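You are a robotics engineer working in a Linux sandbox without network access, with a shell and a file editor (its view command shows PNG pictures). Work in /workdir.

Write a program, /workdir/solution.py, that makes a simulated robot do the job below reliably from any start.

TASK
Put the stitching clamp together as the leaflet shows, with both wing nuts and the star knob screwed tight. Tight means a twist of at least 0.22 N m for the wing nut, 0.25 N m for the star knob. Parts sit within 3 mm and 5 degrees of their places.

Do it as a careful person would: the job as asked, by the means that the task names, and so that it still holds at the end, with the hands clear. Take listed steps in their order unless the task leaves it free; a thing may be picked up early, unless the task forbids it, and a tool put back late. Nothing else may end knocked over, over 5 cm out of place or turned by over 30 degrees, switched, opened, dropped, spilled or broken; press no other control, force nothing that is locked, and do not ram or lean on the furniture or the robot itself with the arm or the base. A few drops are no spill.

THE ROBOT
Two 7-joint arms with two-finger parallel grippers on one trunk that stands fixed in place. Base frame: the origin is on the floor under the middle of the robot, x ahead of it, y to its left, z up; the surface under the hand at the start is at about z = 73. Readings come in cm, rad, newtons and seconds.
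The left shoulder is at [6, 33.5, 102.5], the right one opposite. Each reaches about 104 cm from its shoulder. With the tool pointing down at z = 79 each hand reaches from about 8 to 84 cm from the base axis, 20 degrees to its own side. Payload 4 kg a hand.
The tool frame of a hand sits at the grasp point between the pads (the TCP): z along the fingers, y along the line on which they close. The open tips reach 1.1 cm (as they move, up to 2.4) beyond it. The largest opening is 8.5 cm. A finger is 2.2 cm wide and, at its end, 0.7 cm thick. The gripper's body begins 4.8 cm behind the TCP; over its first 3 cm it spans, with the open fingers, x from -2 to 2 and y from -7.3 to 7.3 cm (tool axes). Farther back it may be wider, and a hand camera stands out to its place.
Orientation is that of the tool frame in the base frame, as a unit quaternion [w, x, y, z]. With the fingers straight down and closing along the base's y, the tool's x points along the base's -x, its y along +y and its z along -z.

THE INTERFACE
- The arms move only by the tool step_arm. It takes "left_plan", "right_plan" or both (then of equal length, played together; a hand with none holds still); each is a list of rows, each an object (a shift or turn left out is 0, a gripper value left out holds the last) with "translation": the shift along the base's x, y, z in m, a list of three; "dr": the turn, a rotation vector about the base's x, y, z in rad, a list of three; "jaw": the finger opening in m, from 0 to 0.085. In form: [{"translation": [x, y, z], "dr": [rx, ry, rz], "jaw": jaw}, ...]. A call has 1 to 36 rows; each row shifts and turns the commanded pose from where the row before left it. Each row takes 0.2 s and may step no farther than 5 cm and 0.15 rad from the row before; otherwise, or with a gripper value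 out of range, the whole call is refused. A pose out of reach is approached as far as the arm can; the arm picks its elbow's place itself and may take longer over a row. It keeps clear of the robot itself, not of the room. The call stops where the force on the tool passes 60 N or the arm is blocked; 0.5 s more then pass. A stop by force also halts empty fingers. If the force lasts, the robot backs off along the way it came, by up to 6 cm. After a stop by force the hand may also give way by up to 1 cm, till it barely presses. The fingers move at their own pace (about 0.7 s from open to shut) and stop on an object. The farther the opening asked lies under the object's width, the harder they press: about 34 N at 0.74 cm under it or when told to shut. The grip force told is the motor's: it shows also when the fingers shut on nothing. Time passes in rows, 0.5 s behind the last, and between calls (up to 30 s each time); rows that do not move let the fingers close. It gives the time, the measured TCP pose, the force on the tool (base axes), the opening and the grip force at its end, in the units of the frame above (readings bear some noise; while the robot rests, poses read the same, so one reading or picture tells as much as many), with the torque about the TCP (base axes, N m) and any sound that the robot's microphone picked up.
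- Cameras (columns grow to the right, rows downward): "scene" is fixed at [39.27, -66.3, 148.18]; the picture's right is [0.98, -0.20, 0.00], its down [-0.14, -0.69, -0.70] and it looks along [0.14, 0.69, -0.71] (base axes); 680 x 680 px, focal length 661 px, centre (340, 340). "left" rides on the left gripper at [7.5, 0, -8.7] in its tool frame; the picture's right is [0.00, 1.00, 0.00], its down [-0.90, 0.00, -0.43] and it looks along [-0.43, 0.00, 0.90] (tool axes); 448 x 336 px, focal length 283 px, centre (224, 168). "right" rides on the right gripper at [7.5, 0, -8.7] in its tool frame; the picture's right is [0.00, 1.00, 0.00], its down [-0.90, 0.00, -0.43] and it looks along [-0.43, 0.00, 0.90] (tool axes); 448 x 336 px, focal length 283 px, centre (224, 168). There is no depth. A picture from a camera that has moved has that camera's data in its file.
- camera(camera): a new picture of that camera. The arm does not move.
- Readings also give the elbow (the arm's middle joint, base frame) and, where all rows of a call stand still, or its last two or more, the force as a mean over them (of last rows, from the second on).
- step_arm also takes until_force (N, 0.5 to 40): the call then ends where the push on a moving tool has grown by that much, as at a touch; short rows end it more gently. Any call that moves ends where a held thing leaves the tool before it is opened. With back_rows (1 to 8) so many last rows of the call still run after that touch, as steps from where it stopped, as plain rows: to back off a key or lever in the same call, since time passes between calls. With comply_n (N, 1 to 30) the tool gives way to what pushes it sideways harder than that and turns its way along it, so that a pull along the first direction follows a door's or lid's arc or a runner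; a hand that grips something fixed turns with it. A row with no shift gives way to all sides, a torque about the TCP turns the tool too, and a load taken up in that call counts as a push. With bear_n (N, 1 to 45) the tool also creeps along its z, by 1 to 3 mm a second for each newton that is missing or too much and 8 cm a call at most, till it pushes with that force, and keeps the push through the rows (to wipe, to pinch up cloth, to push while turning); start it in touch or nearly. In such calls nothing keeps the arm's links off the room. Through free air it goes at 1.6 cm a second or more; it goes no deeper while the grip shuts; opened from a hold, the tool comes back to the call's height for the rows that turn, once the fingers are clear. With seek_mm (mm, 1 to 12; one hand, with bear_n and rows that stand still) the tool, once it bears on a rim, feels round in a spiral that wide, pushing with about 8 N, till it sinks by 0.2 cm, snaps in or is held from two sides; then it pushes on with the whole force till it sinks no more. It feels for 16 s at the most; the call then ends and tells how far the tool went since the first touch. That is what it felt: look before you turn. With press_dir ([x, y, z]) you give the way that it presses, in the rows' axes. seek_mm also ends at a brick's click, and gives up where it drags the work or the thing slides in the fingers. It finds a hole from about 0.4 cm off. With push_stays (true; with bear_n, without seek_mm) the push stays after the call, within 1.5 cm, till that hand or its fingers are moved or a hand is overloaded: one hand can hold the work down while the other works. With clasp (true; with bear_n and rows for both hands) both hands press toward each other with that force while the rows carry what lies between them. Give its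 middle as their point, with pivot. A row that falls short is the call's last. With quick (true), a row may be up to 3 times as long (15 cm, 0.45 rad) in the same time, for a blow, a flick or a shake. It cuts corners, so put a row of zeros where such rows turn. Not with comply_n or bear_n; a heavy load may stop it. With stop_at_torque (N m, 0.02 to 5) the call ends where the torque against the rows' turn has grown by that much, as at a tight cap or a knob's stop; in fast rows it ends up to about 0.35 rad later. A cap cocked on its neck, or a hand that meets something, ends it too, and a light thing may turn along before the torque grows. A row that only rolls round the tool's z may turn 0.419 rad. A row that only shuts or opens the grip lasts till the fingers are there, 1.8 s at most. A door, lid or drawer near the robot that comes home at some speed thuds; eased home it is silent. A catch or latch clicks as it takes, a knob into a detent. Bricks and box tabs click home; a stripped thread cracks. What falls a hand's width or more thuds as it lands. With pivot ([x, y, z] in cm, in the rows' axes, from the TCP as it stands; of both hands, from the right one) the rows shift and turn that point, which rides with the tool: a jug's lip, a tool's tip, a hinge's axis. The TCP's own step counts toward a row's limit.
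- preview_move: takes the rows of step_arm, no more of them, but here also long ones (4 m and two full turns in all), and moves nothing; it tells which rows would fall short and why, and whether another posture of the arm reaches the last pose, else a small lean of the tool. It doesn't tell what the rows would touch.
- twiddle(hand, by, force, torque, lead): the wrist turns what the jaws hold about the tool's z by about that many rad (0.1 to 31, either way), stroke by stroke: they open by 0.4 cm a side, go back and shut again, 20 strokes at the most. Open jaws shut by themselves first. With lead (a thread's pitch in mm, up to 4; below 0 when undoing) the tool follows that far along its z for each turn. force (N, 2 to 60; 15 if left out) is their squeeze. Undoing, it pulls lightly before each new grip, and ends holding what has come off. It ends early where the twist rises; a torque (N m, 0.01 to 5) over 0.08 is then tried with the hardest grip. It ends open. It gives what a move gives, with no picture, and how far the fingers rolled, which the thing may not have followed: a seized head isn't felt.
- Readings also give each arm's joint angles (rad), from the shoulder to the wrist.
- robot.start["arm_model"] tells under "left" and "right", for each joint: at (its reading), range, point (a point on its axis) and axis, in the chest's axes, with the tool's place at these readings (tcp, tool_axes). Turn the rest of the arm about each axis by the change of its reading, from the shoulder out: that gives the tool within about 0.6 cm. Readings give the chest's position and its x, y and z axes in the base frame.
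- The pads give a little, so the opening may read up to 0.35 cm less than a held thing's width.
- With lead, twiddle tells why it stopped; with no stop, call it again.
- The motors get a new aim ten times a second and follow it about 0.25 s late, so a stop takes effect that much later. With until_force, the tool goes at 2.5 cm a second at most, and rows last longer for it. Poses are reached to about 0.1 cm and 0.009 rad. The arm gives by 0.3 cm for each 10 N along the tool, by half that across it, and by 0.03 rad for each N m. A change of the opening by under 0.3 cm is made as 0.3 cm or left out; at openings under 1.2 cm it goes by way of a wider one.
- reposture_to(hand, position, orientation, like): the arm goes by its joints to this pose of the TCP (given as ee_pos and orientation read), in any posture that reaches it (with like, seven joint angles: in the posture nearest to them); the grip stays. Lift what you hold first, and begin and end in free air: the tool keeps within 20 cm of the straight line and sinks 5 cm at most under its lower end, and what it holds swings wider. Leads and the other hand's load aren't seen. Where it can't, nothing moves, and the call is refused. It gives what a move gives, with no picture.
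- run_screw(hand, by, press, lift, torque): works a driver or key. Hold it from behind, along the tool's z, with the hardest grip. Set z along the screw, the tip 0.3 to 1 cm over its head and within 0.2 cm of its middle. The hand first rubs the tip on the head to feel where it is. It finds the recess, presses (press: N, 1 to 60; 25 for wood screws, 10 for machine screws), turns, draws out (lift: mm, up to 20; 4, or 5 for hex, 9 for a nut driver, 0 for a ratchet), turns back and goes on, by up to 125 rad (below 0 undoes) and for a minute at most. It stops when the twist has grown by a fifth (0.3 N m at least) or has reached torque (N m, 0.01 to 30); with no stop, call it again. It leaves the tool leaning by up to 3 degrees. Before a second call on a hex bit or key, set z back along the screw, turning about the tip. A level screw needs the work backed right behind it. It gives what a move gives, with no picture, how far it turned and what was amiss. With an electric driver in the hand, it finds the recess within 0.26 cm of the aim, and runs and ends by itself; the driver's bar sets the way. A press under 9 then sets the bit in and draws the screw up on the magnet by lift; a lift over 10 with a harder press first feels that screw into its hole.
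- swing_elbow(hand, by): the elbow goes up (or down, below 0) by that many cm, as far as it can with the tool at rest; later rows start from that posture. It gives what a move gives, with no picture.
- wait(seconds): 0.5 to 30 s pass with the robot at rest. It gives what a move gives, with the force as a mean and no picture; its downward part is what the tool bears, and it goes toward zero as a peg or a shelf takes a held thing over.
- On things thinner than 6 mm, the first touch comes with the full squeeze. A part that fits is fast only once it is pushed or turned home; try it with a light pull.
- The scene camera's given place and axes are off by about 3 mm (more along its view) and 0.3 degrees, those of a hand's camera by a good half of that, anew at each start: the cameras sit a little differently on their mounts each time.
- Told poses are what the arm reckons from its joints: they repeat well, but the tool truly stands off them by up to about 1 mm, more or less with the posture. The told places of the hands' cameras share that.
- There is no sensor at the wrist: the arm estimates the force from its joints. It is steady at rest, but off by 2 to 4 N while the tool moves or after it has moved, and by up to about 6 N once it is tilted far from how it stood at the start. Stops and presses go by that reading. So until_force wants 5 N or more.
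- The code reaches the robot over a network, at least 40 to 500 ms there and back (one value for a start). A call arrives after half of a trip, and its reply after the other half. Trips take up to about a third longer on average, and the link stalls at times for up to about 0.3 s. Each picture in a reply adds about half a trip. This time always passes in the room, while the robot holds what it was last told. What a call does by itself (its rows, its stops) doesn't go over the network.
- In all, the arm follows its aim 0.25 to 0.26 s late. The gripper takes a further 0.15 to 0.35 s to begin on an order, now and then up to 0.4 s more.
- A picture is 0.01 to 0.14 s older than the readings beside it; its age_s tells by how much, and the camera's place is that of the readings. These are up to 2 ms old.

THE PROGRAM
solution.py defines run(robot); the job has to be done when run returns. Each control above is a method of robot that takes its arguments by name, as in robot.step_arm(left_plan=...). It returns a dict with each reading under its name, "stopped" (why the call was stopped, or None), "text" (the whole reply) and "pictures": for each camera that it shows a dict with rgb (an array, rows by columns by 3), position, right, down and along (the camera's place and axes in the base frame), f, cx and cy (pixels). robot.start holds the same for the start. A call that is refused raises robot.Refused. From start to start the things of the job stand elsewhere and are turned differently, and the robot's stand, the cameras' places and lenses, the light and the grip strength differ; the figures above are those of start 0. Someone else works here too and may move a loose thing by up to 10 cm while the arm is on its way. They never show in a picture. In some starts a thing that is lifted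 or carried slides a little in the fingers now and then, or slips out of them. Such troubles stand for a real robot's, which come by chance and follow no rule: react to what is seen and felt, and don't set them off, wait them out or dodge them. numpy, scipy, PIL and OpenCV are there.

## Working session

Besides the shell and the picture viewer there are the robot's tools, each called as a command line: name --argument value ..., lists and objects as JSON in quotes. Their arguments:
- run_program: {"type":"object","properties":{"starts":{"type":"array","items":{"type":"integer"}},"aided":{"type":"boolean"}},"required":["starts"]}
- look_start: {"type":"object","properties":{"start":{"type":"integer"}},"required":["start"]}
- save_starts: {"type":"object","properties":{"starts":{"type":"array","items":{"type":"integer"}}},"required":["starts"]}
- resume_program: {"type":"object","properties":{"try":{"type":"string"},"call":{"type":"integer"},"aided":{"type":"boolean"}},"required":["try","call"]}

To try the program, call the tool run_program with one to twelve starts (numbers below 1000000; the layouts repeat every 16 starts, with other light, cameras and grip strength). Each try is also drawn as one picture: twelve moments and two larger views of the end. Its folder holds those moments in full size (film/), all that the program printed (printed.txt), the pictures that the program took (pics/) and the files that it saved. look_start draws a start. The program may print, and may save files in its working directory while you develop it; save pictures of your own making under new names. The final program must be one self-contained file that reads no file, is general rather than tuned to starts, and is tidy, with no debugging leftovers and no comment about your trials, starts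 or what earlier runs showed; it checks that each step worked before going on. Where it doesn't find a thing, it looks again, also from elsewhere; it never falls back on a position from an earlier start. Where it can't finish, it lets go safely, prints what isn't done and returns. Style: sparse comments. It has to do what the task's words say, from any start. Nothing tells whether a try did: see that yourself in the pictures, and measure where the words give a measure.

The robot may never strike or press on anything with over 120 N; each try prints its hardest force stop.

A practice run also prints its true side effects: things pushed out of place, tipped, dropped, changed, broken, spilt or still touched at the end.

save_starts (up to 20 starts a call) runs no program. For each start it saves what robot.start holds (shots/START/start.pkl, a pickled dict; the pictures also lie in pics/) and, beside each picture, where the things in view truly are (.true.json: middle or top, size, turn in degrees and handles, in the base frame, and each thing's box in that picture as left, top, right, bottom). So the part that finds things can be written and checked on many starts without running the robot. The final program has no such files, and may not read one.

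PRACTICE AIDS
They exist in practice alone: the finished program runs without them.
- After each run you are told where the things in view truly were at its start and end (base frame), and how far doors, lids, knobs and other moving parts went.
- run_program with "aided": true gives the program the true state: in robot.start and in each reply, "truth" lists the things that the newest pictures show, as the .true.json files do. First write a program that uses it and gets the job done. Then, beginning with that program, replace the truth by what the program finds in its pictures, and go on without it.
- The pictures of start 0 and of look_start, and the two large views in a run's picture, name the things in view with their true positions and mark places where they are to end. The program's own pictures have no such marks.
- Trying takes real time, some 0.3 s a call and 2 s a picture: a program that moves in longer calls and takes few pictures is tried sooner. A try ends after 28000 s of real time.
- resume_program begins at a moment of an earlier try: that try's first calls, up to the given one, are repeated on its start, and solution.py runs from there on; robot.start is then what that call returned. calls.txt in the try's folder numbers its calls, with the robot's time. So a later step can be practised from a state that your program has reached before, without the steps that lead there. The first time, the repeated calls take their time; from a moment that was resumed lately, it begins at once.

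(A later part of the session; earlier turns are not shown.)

```bash
cd /workdir; ls; ls dev dev/src runs; cat dev/build.sh; cat dev/src/a_geom.py dev/src/b_shape.py
```

```text
dev
mont.py
pics
runs
sheet.py
shots
solution.py
start0
v
dev:
base0.py
build.sh
e2.py
e3.py
e4.py
e5.py
e6.py
e7.py
lib.py
mount_left.pkl
mount_right.pkl
off1.py
off2.py
off3.py
off4.py
off5.py
off6.py
off_fit.py
src
t1.py
t2.py
t3.py
t4.py
t5.py
t6.py
t7.py
util.py

dev/src:
a_geom.py
b_shape.py
c_parts.py
d_vision.py
dev_log.py
e_hand.py

runs:
002_start2
003_start2
004_start2
005_start2
006_start2
006_start4
007_start2
007_start4
007_start7
008_start4
#!/bin/bash
cd /workdir/dev; cat src/[a-z]_*.py src/dev_log.py "$@" > ../solution.py
"""Assembles the stitching clamp. Lengths are in cm, angles in rad, poses are 4 x 4 matrices."""
import itertools
import math

import cv2
import numpy as np
from scipy.spatial import ConvexHull
from scipy.spatial.transform import Rotation

X, Y, Z = np.eye(3)
DOWN = np.diag([-1.0, 1.0, -1.0])


# ---------------------------------------------------------------- poses

def turn(vector):
    return cv2.Rodrigues(np.asarray(vector, float))[0]


def turn_of(R):
    return Rotation.from_matrix(R).as_rotvec()


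def pose(p=(0, 0, 0), R=np.eye(3)):
    T = np.eye(4)
    T[:3, :3], T[:3, 3] = R, p
    return T


def flat_pose(x, y, z, yaw):
    return pose((x, y, z), turn(Z * yaw))


def inverse(T):
    return pose(-T[:3, :3].T @ T[:3, 3], T[:3, :3].T)


def carry(T, points):
    return np.asarray(points, float) @ T[:3, :3].T + T[:3, 3]


def shifted(T, by):
    return pose(T[:3, 3] + by, T[:3, :3])


def yaw_of(T):
    return math.atan2(T[1, 0], T[0, 0])


def tilt_of(T):
    return math.acos(np.clip(T[2, 2], -1, 1))


def wrapped(angle, period=2 * math.pi):
    return (angle + period / 2) % period - period / 2


def unit(v):
    return v / (np.linalg.norm(v, axis=-1, keepdims=True) + 1e-12)


def norm(v):
    return float(np.linalg.norm(v))


# ---------------------------------------------------------------- shapes

def circle(r, n=24, x=0.0, y=0.0):
    a = np.arange(n) * 2 * math.pi / n
    return np.stack([x + r * np.cos(a), y + r * np.sin(a)], 1)


def rounded(length, width, r):
    a = np.linspace(0, math.pi / 2, 5)
    corner = np.stack([length / 2 - r + r * np.cos(a), width / 2 - r + r * np.sin(a)], 1)
    return np.vstack([corner, corner[::-1] * [-1, 1], -corner, corner[::-1] * [1, -1]])


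def at_height(outline, z):
    return np.column_stack([outline, np.full(len(outline), z)])


def box_corners(x0, x1, y0, y1, z0, z1):
    return np.array(list(itertools.product((x0, x1), (y0, y1), (z0, z1))), float)


def half_spaces(points):
    return np.unique(ConvexHull(points).equations.round(5), axis=0)


def moved_solids(solids, T):
    out = []
    for planes in solids:
        normals = planes[:, :3] @ T[:3, :3].T
        out.append(np.column_stack([normals, planes[:, 3] - normals @ T[:3, 3]]))
    return out


def hidden_by(solids, points, eye, shrink=0.04):
    """Which points have a convex solid between them and the eye."""
    hidden = np.zeros(len(points), bool)
    for planes in solids:
        here = points @ planes[:, :3].T + planes[:, 3] + shrink
        there = planes[:, :3] @ eye + planes[:, 3] + shrink
        t = here / (here - there + 1e-12)
        enter = np.where(here > 0, np.where(there < 0, t, 2), 0).max(1)
        leave = np.where((here <= 0) & (there > 0), t, 1).min(1)
        hidden |= enter < leave
    return hidden


class Shape:
    """Samples along a part's edges, each with its tangent and the normals of its two faces."""

    def __init__(self, step):
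        self.step, self.rows, self.solids, self.corners = step, [], [], []

    def edge(self, a, b, n1, n2, weight=1.0, crease=None):
        length = norm(b - a)
        n = max(1, round(length / self.step))
        sharp = n1 @ n2 < 0.7 if crease is None else crease
        for t in (np.arange(n) + 0.5) / n:
            self.rows.append([*(a + t * (b - a)), *unit(b - a), *n1, *n2, sharp, weight * length / n / self.step])

    def loft(self, low, high, rims=(1.0, 1.0), sides=1.0, solid=True):
        axis = unit(high.mean(0) - low.mean(0))
        low2, high2 = np.roll(low, -1, 0), np.roll(high, -1, 0)
        if np.cross(low - low.mean(0), low2 - low.mean(0)).sum(0) @ axis < 0:
            return self.loft(low[::-1], high[::-1], rims, sides, solid)
        normals = unit(np.cross(low2 - low, high - low))
        for i, n in enumerate(normals):
            for a, b, other, weight in ((low[i], high[i], normals[i - 1], sides), (low[i], low2[i], -axis, rims[0]),
                                        (high[i], high2[i], axis, rims[1])):
                if weight:
                    self.edge(a, b, n, other, weight)
        self.corners.append(np.vstack([low, high]))
        if solid:
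            self.solids.append(half_spaces(self.corners[-1]))
        return self

    def prism(self, outline, z0, z1, **how):
        return self.loft(at_height(outline, z0), at_height(outline, z1), **how)

    def slab(self, profile, thickness, **how):
        faces = [np.insert(np.array(profile, float), 1, y, axis=1) for y in (-thickness / 2, thickness / 2)]
        return self.loft(*faces, **how)

    def ring(self, outline, z, facing=1, weight=1.0):
        points = at_height(outline, z)
        for a, b in zip(points, np.roll(points, -1, 0)):
            self.edge(a, b, Z * facing, Z * facing, weight, crease=True)
        return self

    def blocks(self, *corner_sets):
        self.solids += [half_spaces(np.array(c, float)) for c in corner_sets]
        return self

    def add(self, other, T, weight=1.0):
        rows = np.array(other.rows, float)
        rows[:, :12] = (rows[:, :12].reshape(-1, 3) @ T[:3, :3].T).reshape(-1, 12)
        rows[:, :3] += T[:3, 3]
        rows[:, 13] *= weight
        self.rows += rows.tolist()
        self.solids += moved_solids(other.solids, T)
        self.corners += [carry(T, c) for c in other.corners]
        return self

    def done(self):
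        rows = np.array(self.rows, float)
        self.points, self.tangents, self.n1, self.n2 = (rows[:, i:i + 3] for i in (0, 3, 6, 9))
        self.sharp, self.weights = rows[:, 12] > 0, rows[:, 13]
        corners = np.vstack(self.corners)
        self.hull = corners[ConvexHull(corners).vertices]
        self.middle = (corners.min(0) + corners.max(0)) / 2
        return self

    def visible(self, eye):
        ray = eye - self.points
        front1, front2 = (ray * self.n1).sum(1) > 0, (ray * self.n2).sum(1) > 0
        index = np.flatnonzero(np.where(self.sharp, front1 | front2, front1 != front2))
        return index[~hidden_by(self.solids, self.points[index], eye)]
```

```bash
cd /workdir; cat dev/src/c_parts.py dev/src/d_vision.py
```

```text
# ---------------------------------------------------------------- the parts, each with z up from the face it rests on

BOLTS = (-10.75, -4.25, 4.75)
BOLT_TOP = 8.17
PINS_X, PINS_TOP = 15.0, 3.35
BOARD_THICKNESS = 1.5


def across(profile, half_width):
    return [(x, y, z) for x, z in profile for y in (-half_width, half_width)]


def bolted_jaw():
    s = Shape(0.4)
    tip = [(10.25, 1.76), (12.25, 0), (17.25, 2.0), (17.25, 2.98), (12.75, 2.98)]
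    s.slab([(-17.25, 0), *tip[1:], tip[0], (-17.25, 1.76)], 5.0, solid=False)
    s.blocks(box_corners(-17.25, 12.25, -2.5, 2.5, 0, 1.76), across(tip, 2.5))
    s.step = 0.15
    for x in BOLTS:
        s.prism(circle(0.395, 24, x), 5.7, BOLT_TOP - 0.12, rims=(0, 0))
        s.ring(circle(0.31, 12, x), BOLT_TOP)
    for y in (-1.3, 1.3):
        s.ring(circle(0.22, 12, PINS_X, y), PINS_TOP)
    return s.done()


def drilled_jaw():
    s = Shape(0.4)
    tip = [(8.5, 0), (11.1, -1.22), (15.5, -1.22), (15.5, -0.2), (10.5, 1.78)]
    s.slab([(-15.5, 0), *tip, (-15.5, 1.78)], 5.0, solid=False)
    s.blocks(box_corners(-15.5, 10.5, -2.5, 2.5, 0, 1.78), across(tip, 2.5), box_corners(11.1, 15.4, -2.5, 2.5, -1.62, -1.22))
    s.step = 0.1
    for x in BOLTS:
        s.ring(circle(0.44, 16, x - 1.75), 1.78)
    return s.done()


def plate(length, width, thickness, corner, hole, hole_x):
    s = Shape(0.25).prism(rounded(length, width, corner), 0, thickness, rims=(0.5, 1))
    s.step = 0.1
    for x in (-hole_x, hole_x):
        s.ring(circle(hole, 16, x), thickness).ring(circle(hole, 16, x), 0, -1)
    return s.done()


def washer():
    s = Shape(0.15).prism(circle(1.195, 36), 0, 0.2, rims=(0.3, 1))
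    return s.ring(circle(0.445, 16), 0.2).ring(circle(0.445, 16), 0, -1).done()


def wing_nut():
    s = Shape(0.12).prism(circle(0.77), 0, 1.0, rims=(0.3, 1), sides=0.4)
    s.ring(circle(0.43, 16), 1.0).ring(circle(0.43, 16), 0, -1)
    wing = np.array([(0.7, 0.27), (1.83, 0.97), (1.88, 1.4), (1.86, 1.78), (1.62, 2.0), (1.08, 2.0), (0.68, 1.0)])
    for side in (-1, 1):
        s.slab(wing * [side, 1], 0.31, rims=(0.7, 0.7), sides=0.7)
    return s.done()


def star_knob():
    a = np.arange(60) * math.pi / 30
    s = Shape(0.15).prism(circle(1, 60) * (1.9 + 0.3 * np.cos(6 * a))[:, None], 1.35, 2.38, solid=False)
    lobes = np.array([(2.2, 0), (2.0, 0.42), (1.35, 0.75), (-1.35, 0.75), (-2.0, 0.42)])
    lobes = np.vstack([at_height(np.vstack([lobes, -lobes]), z) for z in (1.35, 2.38)])
    s.blocks(*(lobes @ turn(Z * k * math.pi / 3) for k in range(3)))
    return s.prism(circle(0.8), 0, 1.35, rims=(0.5, 0), sides=0.5).done()


def spring():
    return Shape(0.12).prism(circle(0.67), 0.1, 3.25, rims=(0.4, 0.4)).done()


SHAPES = {"bolted jaw": bolted_jaw(), "drilled jaw": drilled_jaw(), "jaw pad": plate(5, 4.3, 0.4, 0.48, 0.3, 1.3),
          "spacer": plate(12.5, 5, 3, 0.35, 0.45, 3.25), "shim": plate(12.5, 5, 0.4, 0.38, 0.45, 3.25),
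          "spring": spring(), "washer": washer(), "wing nut": wing_nut(), "star knob": star_knob()}


# ---------------------------------------------------------------- the gripper, in its tool frame

MOUNT = pose((7.5, 0, -8.7), turn(Y * -0.4445) @ turn(Z * math.pi / 2))


def open_fingers():
    s = Shape(0.15)
    lines = [((-1.1, 4.27, -2.4), (-1.1, 4.27, 0.8), -Y), ((-0.8, 4.27, 1.13), (0.8, 4.27, 1.13), -Y),
             ((1.14, 4.37, 0.69), (1.14, 4.78, 0.69), X), ((1.14, 4.88, 0.55), (1.14, 4.88, -2.55), X),
             ((1.14, 4.5, -2.67), (1.14, 4.83, -2.67), X)]
    for (a, b, normal), mirror in itertools.product(lines, (np.ones(3), np.array([1, -1, 1]))):
        s.edge(a * mirror, b * mirror, normal * mirror, normal * mirror, crease=True)
    s.corners = [box_corners(-1.1, 1.1, -4.9, 4.9, -2.7, 1.1)]
    return s.done()


OPEN_FINGERS = open_fingers()


def finger_reach(opening):
    return float(np.interp(opening, (0, 1, 2.4, 4, 5, 6, 7, 8.5), (2.45, 2.44, 2.38, 2.23, 2.08, 1.88, 1.63, 1.09)))


def gripper_boxes(opening):
    """Rows of x0, x1, y0, y1, z0, z1: the two pads first, then the rest of the fingers, the body and the cameras."""
    tip, half = finger_reach(opening), opening / 2
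    finger = [(-1.1, 1.1, half, half + 0.72, tip - 3.8, tip), (-1.0, 1.0, half, half + 1.3, tip - 4.4, tip - 0.6),
              (-1.6, 1.6, half, half + 3.3, tip - 6.5, tip - 4.2), (-2.0, 2.0, half, 6.4 + 0.13 * opening, -9.6, tip - 6.2)]
    boxes = [b for x0, x1, y0, y1, z0, z1 in finger for b in ((x0, x1, y0, y1, z0, z1), (x0, x1, -y1, -y0, z0, z1))]
    return np.array(boxes + [(-2, 2, -4.2, 4.2, -10, -4.8), (-4, 4, -4, 4, -34, -9.8), (-5.7, -3, -2.5, 2.5, -12.5, -8.1),
                             (6.5, 10.1, -1.8, 1.8, -12.5, -8.1), (3, 8.2, -5, 5, -19, -12.5)])


# ---------------------------------------------------------------- fitting shapes to pictures

def told_camera(picture):
    axes = np.stack([picture["right"], picture["down"], picture["along"]], 1)
    return pose(picture["position"], Rotation.from_matrix(axes).as_matrix())


def box_solid(box):
    return np.column_stack([np.repeat(np.eye(3), 2, 0) * np.tile([-1, 1], 3)[:, None], np.array(box) * np.tile([1, -1], 3)])


class View:
    """A picture with its camera's pose and the solids that block part of it."""

    def __init__(self, picture, camera, fingers=()):
        self.rgb, self.f = np.asarray(picture["rgb"])[..., :3], picture["f"]
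        self.centre = np.array([picture["cx"], picture["cy"]]) - 0.5
        self.size = np.array(self.rgb.shape[1::-1])
        self.camera, self.fingers = camera, fingers
        smooth = 20 * np.sqrt(cv2.GaussianBlur(self.rgb.astype(np.float32), (0, 0), 0.7) + 20)
        self.gx, self.gy = cv2.Scharr(smooth, -1, 1, 0) / 32, cv2.Scharr(smooth, -1, 0, 1) / 32
        self.grain = float(np.median(np.linalg.norm(self.gx[::3, ::3], axis=2)))

    def project(self, points):
        q = (np.asarray(points, float) - self.camera[:3, 3]) @ self.camera[:3, :3]
        return q[..., :2] / np.maximum(q[..., 2:], 1e-3) * self.f + self.centre

    def rays(self, pixels):
        q = (np.asarray(pixels, float) - self.centre) / self.f
        return unit(np.concatenate([q, np.ones_like(q[..., :1])], -1) @ self.camera[:3, :3].T)

    def holds(self, pixels, margin=4):
        return ((pixels > margin) & (pixels < self.size - 1 - margin)).all(-1)

    def nearest_edges(self, pixels, normals, reach):
        """For each pixel: how far along its normal the likeliest edge lies, and how strong that is."""
        steps = np.arange(-reach - 0.5, reach + 0.6, 0.5)
        sideways, slope = normals[:, ::-1] * [1, -1], 0
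        for k in (-1, 0, 1):
            at = (pixels[:, None] + steps[:, None] * normals[:, None] + k * sideways[:, None]).astype(np.float32)
            gx, gy = (cv2.remap(g, at, None, cv2.INTER_CUBIC) for g in (self.gx, self.gy))
            slope = slope + gx * normals[:, None, :1] + gy * normals[:, None, 1:]
        strength = np.linalg.norm(slope, axis=2) / 3
        inner = strength[:, 1:-1]
        peak = (inner >= strength[:, :-2]) & (inner > strength[:, 2:])
        merit = peak * np.sqrt(inner) * np.exp(-0.5 * (steps[1:-1] / reach) ** 2)
        i, j = np.arange(len(pixels)), merit.argmax(1) + 1
        a, b, c = strength[i, j - 1], strength[i, j], strength[i, j + 1]
        return steps[j] + 0.25 * np.clip((a - c) / (a - 2 * b + c - 1e-9), -1, 1), b * (merit.max(1) > 0)

    def outline(self, shape, T, blockers=()):
        """The shape's edge samples that this view shows: places, pixels, pixel normals and weights."""
        eye = self.camera[:3, 3]
        index = shape.visible(carry(inverse(T), eye))
        points = carry(T, shape.points[index])
        pixels = self.project(points)
        along = self.project(points + 0.01 * shape.tangents[index] @ T[:3, :3].T) - pixels
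        seen = self.holds(pixels) & ~hidden_by([*self.fingers, *blockers], points, eye)
        foreshortening = np.linalg.norm(along, axis=1) * np.linalg.norm(points - eye, axis=1) / (0.01 * self.f)
        weights = shape.weights[index] * np.minimum(foreshortening, 1)
        return points[seen], pixels[seen], unit(along[seen])[:, ::-1] * [1, -1], weights[seen]

    def match(self, shape, T, reach, blockers=()):
        """Outline points, the pixels that a cm's shift moves each, their offsets to edges, weights and clarity."""
        points, pixels, normals, weights = self.outline(shape, T, blockers)
        if not len(points):
            return np.zeros((0, 3)), np.zeros((0, 3)), np.zeros(0), np.zeros(0), np.zeros(0)
        offsets, strength = self.nearest_edges(pixels, normals, reach)
        depth = (points - self.camera[:3, 3]) @ self.camera[:3, 2]
        gain = np.column_stack([normals * self.f, -(normals * (pixels - self.centre)).sum(1)]) / depth[:, None]
        clarity = np.clip((strength - 2 * self.grain) / (4 + 3 * self.grain), 0, 1)
        return points, gain @ self.camera[:3, :3].T, offsets, weights, clarity


def robust_step(J, offsets, weights, so_far, reach):
    """A Gauss-Newton step in units of the prior's spread."""
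    step = np.zeros(J.shape[1])
    for _ in range(5):
        w = weights / (1 + ((offsets - J @ step) / (0.3 * reach)) ** 2) / (0.5 * reach) ** 2
        step = np.linalg.solve((J.T * w) @ J + np.eye(len(step)), (J.T * w) @ offsets - so_far)
    return step


def nudged(T, about, change):
    R = turn(change[3:])
    return pose(about + R @ (T[:3, 3] - about) + change[:3], R @ T[:3, :3])


def agreement(shape, T, views, blockers=()):
    """The share of the visible outline that lies on an edge, and how much of the outline is visible."""
    _, _, offsets, weights, clarity = map(np.concatenate, zip(*(v.match(shape, T, 1.5, blockers) for v in views)))
    return float((weights * clarity * np.exp(-0.5 * (offsets / 0.9) ** 2)).sum() / (weights.sum() + 3)), float(weights.sum())


def fit(shape, T, views, spread, reaches=(6, 4, 2.5, 1.5), blockers=(), axes=np.eye(3)):
    """Moves the shape onto the pictures' edges. spread: how far it may shift and turn along the given axes."""
    scale = np.kron(np.eye(2), axes) * spread
    so_far = np.zeros(6)
    for reach in reaches:
        points, gain, offsets, weights, clarity = map(np.concatenate, zip(*(v.match(shape, T, reach, blockers) for v in views)))
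        middle = carry(T, shape.middle)
        J = np.hstack([gain, np.cross(points - middle, gain)]) @ scale
        step = robust_step(J, offsets, weights * clarity, so_far, reach)
        so_far += step
        T = nudged(T, middle, scale @ step)
    return T, agreement(shape, T, views, blockers)[0]
```

```bash
cd /workdir; cat dev/src/e_hand.py dev/src/dev_log.py dev/e6.py dev/e7.py dev/lib.py
```

```text
# ---------------------------------------------------------------- the hands

class Hand:
    def __init__(self, robot, name):
        self.robot, self.name, self.side = robot, name, 1 if name == "left" else -1
        self.read(robot.start)
        self.aim = self.tool
        picture = robot.start["pictures"][name]
        self.camera_offset = told_camera(picture)[:3, 3] - (self.tool @ MOUNT)[:3, 3]
        self.calibrate(picture)
        self.shoulder = np.array(robot.start["arm_model"][name]["point"][1]) + robot.start["chest position"]

    def read(self, reply):
        w, x, y, z = reply[self.name + "_orientation"]
        self.tool = pose(reply[self.name + "_ee_pos"], Rotation.from_quat([x, y, z, w]).as_matrix())
        self.opening, self.squeeze = reply[self.name + "_width"], reply[self.name + "_finger_force"]
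        self.force, self.torque = np.array(reply[self.name + "_force"]), np.array(reply[self.name + "_wrist_torque"])
        self.joints = np.array(reply[self.name + "_joint angles"])
        self.stopped = reply["stopped"]
        self.reply = reply  #DEV

    def calibrate(self, picture):
        """Finds how the camera sits on its mount from where it shows the open fingers."""
        T, _ = fit(OPEN_FINGERS, np.eye(4), [View(picture, MOUNT)], [0.15, 0.15, 0.2] + [0.003] * 3, (12, 9, 6, 4, 2.5, 1.5))
        self.mount = inverse(T) @ MOUNT

    def look(self):
        self.last_look = self.robot.camera(camera=self.name)  #DEV
        picture = self.last_look["pictures"][self.name]
        tool = shifted(told_camera(picture), -self.camera_offset) @ inverse(MOUNT)
        boxes = gripper_boxes(self.opening)[:9] + [-0.1, 0.1, -0.05, 0.05, 0, 0.05]
        view = View(picture, tool @ self.mount, moved_solids([box_solid(b) for b in boxes], tool))
        view.tool = tool
        keep(view, self)  #DEV
        return view

    def heading(self, T):
        """The tool's lean and its yaw, the latter counted within the range that the wrist can roll through."""
        lean = np.cross(-Z, T[:3, 2])
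        lean = unit(lean) * math.atan2(norm(lean), -T[2, 2])
        out = T[:3, 3] - self.shoulder
        middle = math.atan2(out[1], out[0]) + self.side * 2.75
        return lean, middle + wrapped(yaw_of(turn(-lean) @ T[:3, :3] @ DOWN) - middle), middle

    def rows_to(self, goal, pace=4.5, start=None):
        """Rows along a straight line; a long roll is made first, by itself."""
        start = self.aim if start is None else start
        (lean0, yaw0, _), (lean1, yaw1, _) = self.heading(start), self.heading(goal)
        shift, rows = goal[:3, 3] - start[:3, 3], []
        n = max(1, math.ceil(norm(shift) / pace), math.ceil(norm(lean1 - lean0) / 0.12))
        spare = math.sqrt(max(0.14 ** 2 - (norm(lean1 - lean0) / n) ** 2, 0)) * n * 0.8
        if abs(yaw1 - yaw0) > spare:
            roll = yaw1 - yaw0 - math.copysign(spare, yaw1 - yaw0)
            count = math.ceil(abs(roll) / 0.41)
            rows += [(np.zeros(3), -start[:3, 2] * roll / count)] * count
            yaw0 += roll
        steps = [turn(lean0 + (lean1 - lean0) * t) @ turn(Z * (yaw0 + (yaw1 - yaw0) * t)) for t in np.linspace(0, 1, n + 1)]
        return rows + [(shift / n, turn_of(b @ a.T)) for a, b in zip(steps, steps[1:])]

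    def play(self, rows, **options):
        """Plays rows of (shift, turn[, opening]). True if all of them ran through."""
        for first in range(0, len(rows), 36):
            plan = []
            for shift, spin, *opening in rows[first:first + 36]:
                plan.append({"translation": [float(v) / 100 for v in shift], "dr": [float(v) for v in spin]})
                if opening:
                    plan[-1]["jaw"] = float(np.clip(opening[0], 0, 8.5)) / 100
                self.aim = pose(self.aim[:3, 3] + shift, turn(spin) @ self.aim[:3, :3])
            self.read(self.robot.step_arm(**{self.name + "_plan": plan}, **options))
            log_move(self, plan, options)  #DEV
            astray = norm(self.aim[:3, 3] - self.tool[:3, 3]) > 0.35 or norm(turn_of(self.aim[:3, :3] @ self.tool[:3, :3].T)) > 0.03
            if self.stopped or astray:
                self.aim = self.tool
                return False
        return True

    def move(self, *goals, pace=4.5, opening=None, rest=0, **options):
        rows, start = [], self.aim
        for goal in goals:
            rows += self.rows_to(goal, pace, start)
            start = goal
        if opening is not None:
            rows[0] = (*rows[0], opening)
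        return self.play(rows + [STILL] * rest, **options)

    def home_in(self, goal, point=(0, 0, 0)):
        """Goes to the goal and takes out what the joints' friction leaves over at the given point of the tool."""
        arrived = self.move(goal, rest=1)
        for _ in range(2):
            miss = carry(goal, point) - carry(self.tool, point)
            if not arrived or (norm(miss[:2]) < 0.06 and norm(turn_of(goal[:3, :3] @ self.tool[:3, :3].T)[2]) < 0.004):
                break
            better = goal @ inverse(self.tool) @ self.aim
            arrived = self.move(shifted(better, Z * 0.6), better, rest=1)
        return arrived

    def shift(self, by, **how):
        return self.move(shifted(self.aim, by), **how)

    def grip(self, opening, rest=1):
        return self.play([(*STILL, opening)] + [STILL] * rest)


STILL = (np.zeros(3), np.zeros(3))


import pickle, time
np.set_printoptions(precision=3, suppress=True, linewidth=220)
LOG = open("log.txt", "w")
KEPT = []
T0 = time.time()
def log(*a):
    print(*a, file=LOG, flush=True)
def P(T):
    return f"[{T[0,3]:.2f} {T[1,3]:.2f} {T[2,3]:.2f} y{math.degrees(yaw_of(T)):.1f} t{math.degrees(tilt_of(T)):.1f}]"
def log_move(h, plan, options):
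    r = h.reply
    extra = {k: v for k, v in r.items() if not k.startswith(("left", "right", "chest", "stopped")) and k not in ("text", "pictures", "truth", "clock", "stopped")}
    log(f"    {r['clock']:.1f} {h.name[0]} n{len(plan)} {h.tool[:3,3].round(2)} e{(h.tool[:3,3]-h.aim[:3,3]).round(2)} q7 {h.joints[6]:.2f} w{h.opening} {h.squeeze} F{h.force.round(1)} Tz{h.torque[2]}", options or "", (h.stopped or "")[:75], extra or "")
def keep(view, h=None):
    d = dict(rgb=view.rgb, f=view.f, hand=h.name if h else None, camera=view.camera, tool=getattr(view, "tool", None), opening=h.opening if h else None, fingers=view.fingers)
    view.number = len(KEPT); KEPT.append(0)
    with open("views.pkl", "ab") as f:
        pickle.dump(d, f)
    log(f"    view {view.number}")
TRUE={'bolted clamp jaw':'bolted jaw','drilled clamp jaw':'drilled jaw','jaw pad':'jaw pad','spacer block':'spacer','leather shim':'shim','clamp spring':'spring','clamp washer':'washer','wing nut':'wing nut','star knob':'star knob'}
def truth(things):
    out={}
    for t in things:
        if t['name'] in TRUE:
            k=TRUE[t['name']]; z=t['foot_top_z'][0]+(1.65 if k=='drilled jaw' else 0)
            out.setdefault(k,[]).append(flat_pose(*t['centre'][:2],z,math.radians(t['yaw'])))
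    return out

def down(p,yaw): return pose(p,turn(Z*yaw)@DOWN)
FLAT=[.3,.3,.3,.01,.01,.1]
def run(robot):
    H={n:Hand(robot,n) for n in('left','right')}; L,R=H['left'],H['right']
    T=truth(robot.start['truth']); base=T['bolted jaw'][0]; dj=T['drilled jaw'][0]
    def park(h): h.move(down([h.aim[0,3],h.aim[1,3],max(h.aim[2,3],95)],h.heading(h.aim)[1]),down([28,h.side*52,98],h.side*1.57))
    R.move(down([base[0,3]-6,base[1,3]-25,105],-1.57)); R.look(); T2=truth(R.last_look['truth'])
    for k in T2:
        if len(T2[k])>len(T.get(k,[])): T[k]=T2[k]
    park(R)
    def pick(h,kind,Tp,gyaw,width,tipz,gx=0):
        sh=SHAPES[kind]; top=sh.hull[:,2].max()
        G=pose([gx,0,tipz+finger_reach(width)],turn(Z*gyaw)@DOWN)
        g=Tp@G; hi=pose([g[0,3],g[1,3],87],g[:3,:3]); op=min(8.5,width+2.0)
        h.move(shifted(hi,hi[:3,1]*5+hi[:3,0]*1),opening=op,rest=1); a=h.look()
        h.move(hi,shifted(g,Z*(top-tipz+2.5)),rest=1); b=h.look()
        Tp,s=fit(sh,Tp,[a,b],[.3,.3,.02 if kind=='spring' else .3,.003,.003,.1]); log('found',kind,P(Tp),s)
        Tp=flat_pose(*Tp[:3,3],yaw_of(Tp))
        g=Tp@G
        h.move(shifted(g,Z*(top-tipz+.5))); h.move(g,pace=1,rest=1,until_force=10)
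        h.grip(0,1); held=inverse(h.tool)@Tp; held[1,3]=0
        log('held expected',P(held),h.opening)
        h.move(shifted(h.aim,Z*1),pace=.5)
        h.move(pose([*h.aim[:2,3],h.aim[2,3]-Tp[2,3]+base[2,3]+BOLT_TOP+1.5+(1.7 if kind=='drilled jaw' else 0)],h.aim[:3,:3]),rest=1)
        return held
    def in_hand(kind,held,vs):
        out=[]
        for v in vs:
            Th,s=fit(SHAPES[kind],v.tool@held,[v],[.05,.02,.01,.005,.005,.03],axes=v.tool[:3,:3],reaches=(3,2,1.5)); out.append(inverse(v.tool)@Th); log('  held',P(out[-1]),round(s,2))
        return out[-1]
    placed=[]
    def assembly():
        s=Shape(1).add(SHAPES['bolted jaw'],np.eye(4))
        for k,S in placed: s.add(SHAPES[k],S,0.3)
        return s.done()
    def feel(h,entry):
        h.shift(Z*(entry-.55-h.tool[2,3]),pace=.12,until_force=5)
        touch=h.tool[2,3]; log('  touch depth',round(entry-touch,2))
        if entry-touch>.2: return True
        at=np.zeros(3); a=0
        for k,r in enumerate((.12,.18,.24,.3)):
            rows=[]
            for i in range(10):
                a+=math.pi/5; to=np.array([r*math.cos(a),r*math.sin(a),-.2]); rows.append((to-at,np.zeros(3))); at=to
            h.play(rows); log('  circle',r,'sank',round(touch-h.tool[2,3],2))
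            if touch-h.tool[2,3]>.11:
                h.shift((h.tool[:3,3]-h.aim[:3,3])*[1,1,0]); return True
        return False
    def place(h,kind,held,seat,entry,off=(0,0),release=True):
        nonlocal base
        g=base@seat@inverse(held); hi=pose([g[0,3],g[1,3],h.aim[2,3]],g[:3,:3]); vs=[]
        s0=1 if (h.aim[:3,3]-hi[:3,3])@hi[:3,1]>0 else -1
        big=kind in('spacer','shim','drilled jaw')
        for sd in(s0,-s0):
            h.move(shifted(hi,hi[:3,1]*sd*(5.5 if big else 4)+hi[:3,0]*(1 if big else -2.5)),rest=1); vs.append(h.look())
        held=in_hand(kind,held,vs)
        for v in vs: v.fingers=v.fingers+moved_solids(SHAPES[kind].solids,v.tool@held)
        A=assembly()
        for v in vs:
            b,s=fit(A,base,[v],[.3,.3,.2,.002,.002,.02]); log('  single',P(b),round(s,2))
        base,s=fit(A,base,vs,[.3,.3,.2,.002,.002,.02]); log('base',P(base),s)
        base=flat_pose(*base[:3,3],yaw_of(base))
        g=base@seat@inverse(held); up=entry-seat[2,3]
        h.move(pose([g[0,3],g[1,3],h.aim[2,3]],g[:3,:3]))
        log('seat z',g[2,3],'entry z',g[2,3]+up)
        o=base[:3,0]*off[0]+base[:3,1]*off[1]
        h.home_in(shifted(g,Z*(up+.3)+o),held[:3,3])
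        if not release: return g
        ok=feel(h,g[2,3]+up)
        log('FEEL',kind,off,ok,'side',(base[:3,:2].T@(h.tool[:3,3]-g[:3,3])).round(2))
        h.shift(Z*(g[2,3]-.3-h.tool[2,3]),pace=.4,until_force=10)
        log('left to go',round(h.tool[2,3]-g[2,3],2),'side',(base[:3,:2].T@(h.tool[:3,3]-g[:3,3])).round(2)); h.look()
        h.grip(h.opening+1.5,0); h.move(shifted(h.aim,Z*(up+4)),rest=1); v=h.look()
        Tq,s=fit(SHAPES[kind],base@seat,[v],[.2,.2,.2,.03,.03,.05]); log('PLACED',kind,P(inverse(base@seat)@Tq),s)
        placed.append((kind,seat))
    hp=math.pi/2
    held=pick(L,'jaw pad',T['jaw pad'][0],hp*2,4.3,0.0); place(L,'jaw pad',held,flat_pose(15,0,2.98,hp),PINS_TOP)
    sp=T['spacer'][0]; sp=flat_pose(*sp[:3,3],wrapped(yaw_of(sp)-math.pi,math.pi)+math.pi)
    held=pick(L,'spacer',sp,0,5,1.0); place(L,'spacer',held,flat_pose(-7.5,0,1.76,math.pi),BOLT_TOP)
    held=pick(L,'shim',T['shim'][0],math.pi,5,-0.2); place(L,'shim',held,flat_pose(-7.5,0,4.76,0),BOLT_TOP,(.1,-.08))
    park(L)
    sp=flat_pose(*T['spring'][0][:3,3],-hp)
    held=pick(R,'spring',sp,0,1.35,1.4); place(R,'spring',held,flat_pose(4.75,0,1.76,0),BOLT_TOP)
    held=pick(R,'drilled jaw',dj,0,5,0.1,gx=-1); place(R,'drilled jaw',held,flat_pose(1.75,0,5.16,0),BOLT_TOP)
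    for i in range(3):
        held=pick(R,'washer',T['washer'][i],0,2.4,-0.3); place(R,'washer',held,flat_pose(BOLTS[i],0,6.94,0),BOLT_TOP,(0,.12) if i==1 else (0,0))
    nt=T['wing nut'][0]; nt=flat_pose(*nt[:3,3],wrapped(yaw_of(nt)+hp,math.pi)-hp)
    held=pick(R,'wing nut',nt,0,1.5,0.25); g=place(R,'wing nut',held,flat_pose(BOLTS[1],0,7.14,1.0),BOLT_TOP,release=False)
    h=R; entry=g[2,3]+1.03
    def tr():
        h.look(); log('TRUTH',[(t['name'][:6],t['centre'],t['yaw'],t['foot_top_z']) for t in h.last_look['truth'] if t['name'] in('wing nut','bolted clamp jaw')])
    def roll(a,dz,**k):
        n=math.ceil(abs(a)/.41); return h.play([(Z*dz/n,Z*a/n)]*n,**k)
    h.shift(Z*(entry-.55-h.tool[2,3]),pace=.12,until_force=5); log('NUT touch depth',entry-h.tool[2,3]); tr()
    h.shift(-Z*.15); roll(-3.6,-.07,stop_at_torque=.2); log('depth',entry-h.tool[2,3]); tr()
    h.shift(Z*.6,pace=.1,until_force=5); log('PULL depth',entry-h.tool[2,3]); tr()
    log('real',time.time()-T0)

def down(p,yaw): return pose(p,turn(Z*yaw)@DOWN)
FLAT=[.3,.3,.3,.01,.01,.1]
def run(robot):
    H={}
    for n,(m,o,sh) in {'left': ([[-0.00131, -0.9027, -0.43026, 7.42058], [1.0, -0.00203, 0.00121, 0.05282], [-0.00197, -0.43026, 0.9027, -8.78493], [0.0, 0.0, 0.0, 1.0]], [0.1774, 0.0374, -0.095], [5.84, 33.51, 102.47]), 'right': ([[-0.00089, -0.90283, -0.42999, 7.49136], [1.0, -0.00165, 0.00139, -0.0643], [-0.00197, -0.42999, 0.90283, -8.74966], [0.0, 0.0, 0.0, 1.0]], [0.08, 0.1298, 0.0701], [5.98, -33.54, 102.47])}.items():
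        h=H[n]=Hand.__new__(Hand); h.robot,h.name,h.side=robot,n,1 if n=='left' else -1
        h.read(robot.start); h.aim=h.tool; h.mount,h.camera_offset,h.shoulder=map(np.array,(m,o,sh))
    L,R=H['left'],H['right']; base=flat_pose(51.26,6.22,74.56,math.radians(-91))
    def park(h): h.move(down([h.aim[0,3],h.aim[1,3],max(h.aim[2,3],95)],h.heading(h.aim)[1]),down([28,h.side*52,98],h.side*1.57))
    def pick(h,kind,Tp,gyaw,width,tipz,gx=0):
        sh=SHAPES[kind]; top=sh.hull[:,2].max()
        G=pose([gx,0,tipz+finger_reach(width)],turn(Z*gyaw)@DOWN)
        g=Tp@G; hi=pose([g[0,3],g[1,3],87],g[:3,:3]); op=min(8.5,width+2.0)
        h.move(shifted(hi,hi[:3,1]*5+hi[:3,0]*1),opening=op,rest=1); a=h.look()
        h.move(hi,shifted(g,Z*(top-tipz+2.5)),rest=1); b=h.look()
        Tp,s=fit(sh,Tp,[a,b],[.3,.3,.02 if kind=='spring' else .3,.003,.003,.1]); log('found',kind,P(Tp),s)
        Tp=flat_pose(*Tp[:3,3],yaw_of(Tp))
        g=Tp@G
        h.move(shifted(g,Z*(top-tipz+.5))); h.move(g,pace=1,rest=1,until_force=10)
        h.grip(0,1); held=inverse(h.tool)@Tp; held[1,3]=0
        log('held expected',P(held),h.opening)
        h.move(shifted(h.aim,Z*1),pace=.5)
        h.move(pose([*h.aim[:2,3],h.aim[2,3]-Tp[2,3]+base[2,3]+BOLT_TOP+1.5+(1.7 if kind=='drilled jaw' else 0)],h.aim[:3,:3]),rest=1)
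        return held
    def in_hand(kind,held,vs):
        out=[]
        for v in vs:
            Th,s=fit(SHAPES[kind],v.tool@held,[v],[.05,.02,.01,.005,.005,.03],axes=v.tool[:3,:3],reaches=(3,2,1.5)); out.append(inverse(v.tool)@Th); log('  held',P(out[-1]),round(s,2))
        return out[-1]
    placed=[]
    def assembly():
        s=Shape(1).add(SHAPES['bolted jaw'],np.eye(4))
        for k,S in placed: s.add(SHAPES[k],S,0.3)
        return s.done()
    def feel(h,entry):
        h.shift(Z*(entry-.55-h.tool[2,3]),pace=.12,until_force=5)
        touch=h.tool[2,3]; log('  touch depth',round(entry-touch,2))
        if entry-touch>.2: return True
        at=np.zeros(3); a=0
        for k,r in enumerate((.12,.18,.24,.3)):
            rows=[]
            for i in range(10):
                a+=math.pi/5; to=np.array([r*math.cos(a),r*math.sin(a),-.2]); rows.append((to-at,np.zeros(3))); at=to
            h.play(rows); log('  circle',r,'sank',round(touch-h.tool[2,3],2))
            if touch-h.tool[2,3]>.11:
                h.shift((h.tool[:3,3]-h.aim[:3,3])*[1,1,0]); return True
        return False
    def place(h,kind,held,seat,entry,off=(0,0),release=True):
        nonlocal base
        g=base@seat@inverse(held); hi=pose([g[0,3],g[1,3],h.aim[2,3]],g[:3,:3]); vs=[]
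        s0=1 if (h.aim[:3,3]-hi[:3,3])@hi[:3,1]>0 else -1
        big=kind in('spacer','shim','drilled jaw')
        for sd in(s0,-s0):
            h.move(shifted(hi,hi[:3,1]*sd*(5.5 if big else 4)+hi[:3,0]*(1 if big else -2.5)),rest=1); vs.append(h.look())
        held=in_hand(kind,held,vs)
        for v in vs: v.fingers=v.fingers+moved_solids(SHAPES[kind].solids,v.tool@held)
        A=assembly()
        for v in vs:
            b,s=fit(A,base,[v],[.3,.3,.2,.002,.002,.02]); log('  single',P(b),round(s,2))
        base,s=fit(A,base,vs,[.3,.3,.2,.002,.002,.02]); log('base',P(base),s)
        base=flat_pose(*base[:3,3],yaw_of(base))
        g=base@seat@inverse(held); up=entry-seat[2,3]
        h.move(pose([g[0,3],g[1,3],h.aim[2,3]],g[:3,:3]))
        log('seat z',g[2,3],'entry z',g[2,3]+up)
        o=base[:3,0]*off[0]+base[:3,1]*off[1]
        h.home_in(shifted(g,Z*(up+.3)+o),held[:3,3])
        if not release: return g
        ok=feel(h,g[2,3]+up)
        log('FEEL',kind,off,ok,'side',(base[:3,:2].T@(h.tool[:3,3]-g[:3,3])).round(2))
        h.shift(Z*(g[2,3]-.3-h.tool[2,3]),pace=.4,until_force=10)
        log('left to go',round(h.tool[2,3]-g[2,3],2),'side',(base[:3,:2].T@(h.tool[:3,3]-g[:3,3])).round(2)); h.look()
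        h.grip(h.opening+1.5,0); h.move(shifted(h.aim,Z*(up+4)),rest=1); v=h.look()
        Tq,s=fit(SHAPES[kind],base@seat,[v],[.2,.2,.2,.03,.03,.05]); log('PLACED',kind,P(inverse(base@seat)@Tq),s)
        placed.append((kind,seat))
    hp=math.pi/2; h=R
    placed+=[('jaw pad',flat_pose(15,0,2.98,hp)),('spacer',flat_pose(-7.5,0,1.76,0)),('shim',flat_pose(-7.5,0,4.76,0)),('drilled jaw',flat_pose(1.75,0,5.16,0))]+[('washer',flat_pose(x,0,6.94,0)) for x in BOLTS]
    def tr():
        h.look(); log('TRUTH',[(t['name'][:6],t['centre'],t['yaw']) for t in h.last_look['truth'] if t['name'] in('wing nut','bolted clamp jaw','star knob') and t['centre'][2]>77])
    def roll(a,dz=0,step=.41):
        n=math.ceil(abs(a)/step); return [(Z*dz/n,Z*a/n)]*n
    h.shift(Z*(84.97-h.tool[2,3]))
    for k in range(18):
        h.play([(*STILL,4.6)]+roll(math.pi)+[(*STILL,0)])
        ok=h.play(roll(-math.pi,-.0625),stop_at_torque=.15)
        log('stroke',k,h.stopped,h.torque)
        if k%4==0 or h.stopped: tr()
        if h.stopped: break
    for t in(.2,.3):
        h.play([(*STILL,0)]+roll(-.8,0,.04),stop_at_torque=t); log('tighten',t,h.stopped,h.torque,h.reply['text'][-400:]); tr()
    h.grip(4.6,0); h.shift(Z*6)
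    held=pick(R,'star knob',flat_pose(59.3,-5.7,74.5,math.radians(109-180)),0,4.0,1.1); g=place(R,'star knob',held,flat_pose(BOLTS[2],0,7.14,1.0),BOLT_TOP,release=False)
    entry=g[2,3]+1.03
    h.shift(Z*(entry-.55-h.tool[2,3]),pace=.12,until_force=5); log('KNOB touch depth',entry-h.tool[2,3]); tr()
    h.shift(-Z*.15); h.play(roll(-3.6,-.07),stop_at_torque=.2); log('depth',entry-h.tool[2,3]); tr()
    for k in range(3):
        r=robot.twiddle(hand='right',by=20,force=20,torque=.35,lead=1.25); h.read(r); h.aim=h.tool
        log('TWIDDLE',r['clock'],h.tool[:3,3],h.stopped,{k:v for k,v in r.items() if not k.startswith(('left','right','chest','text','truth','pictures'))},r['text'][-500:]); tr()
    h.grip(6,0); h.shift(Z*6); tr()
    log('real',time.time()-T0)
"""offline helpers"""
import glob,pickle,sys,types
for _f in sorted(glob.glob('/workdir/dev/src/[a-z]_*.py')): exec(compile(open(_f).read(),_f,'exec'))
sys.path.insert(0,'/workdir/dev')
from util import grid
np.set_printoptions(precision=3,suppress=True,linewidth=200)
def log(*a): print(*a)
def keep(*v): pass
def P(T):
    return f"[{T[0,3]:.2f} {T[1,3]:.2f} {T[2,3]:.2f} y{math.degrees(yaw_of(T)):.1f} t{math.degrees(tilt_of(T)):.1f}]"
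def load_raw(run):
    out=[]
    with open(glob.glob(f'/workdir/runs/{run}*/views.pkl')[0],'rb') as f:
        while True:
            try: out.append(pickle.load(f))
            except EOFError: break
    return out
def as_view(d):
    H,W=d['rgb'].shape[:2]
    v=View(dict(rgb=d['rgb'],f=d['f'],cx=W/2,cy=H/2),d['camera'],d['fingers']); v.tool=d['tool']; v.opening=d['opening']; v.hand=d['hand']
    return v
def overlay(v,items,scale=3,box=None,gamma=0.75,blockers=()):
    im=cv2.resize((255*(v.rgb/255.)**gamma).astype('u1'),None,fx=scale,fy=scale,interpolation=cv2.INTER_CUBIC)
    allp=[]
    for k,(sh,T) in enumerate(items):
        sh=SHAPES[sh] if isinstance(sh,str) else sh
        uv=(v.outline(sh,T,blockers)[1]+.5)*scale-.5
        for u in uv:
            cv2.circle(im,(int(u[0]+.5),int(u[1]+.5)),0 if scale<3 else 1,[(255,0,0),(255,0,255),(0,255,255),(255,255,0)][k%4],-1)
        allp.append(uv)
    if box:
        c=allp[0].mean(0) if len(allp[0]) else np.array(im.shape[1::-1])/2
        x=int(np.clip(c[0]-box/2,0,im.shape[1]-box)); y=int(np.clip(c[1]-box/2,0,im.shape[0]-box)); im=im[y:y+box,x:x+box]
    return im
```

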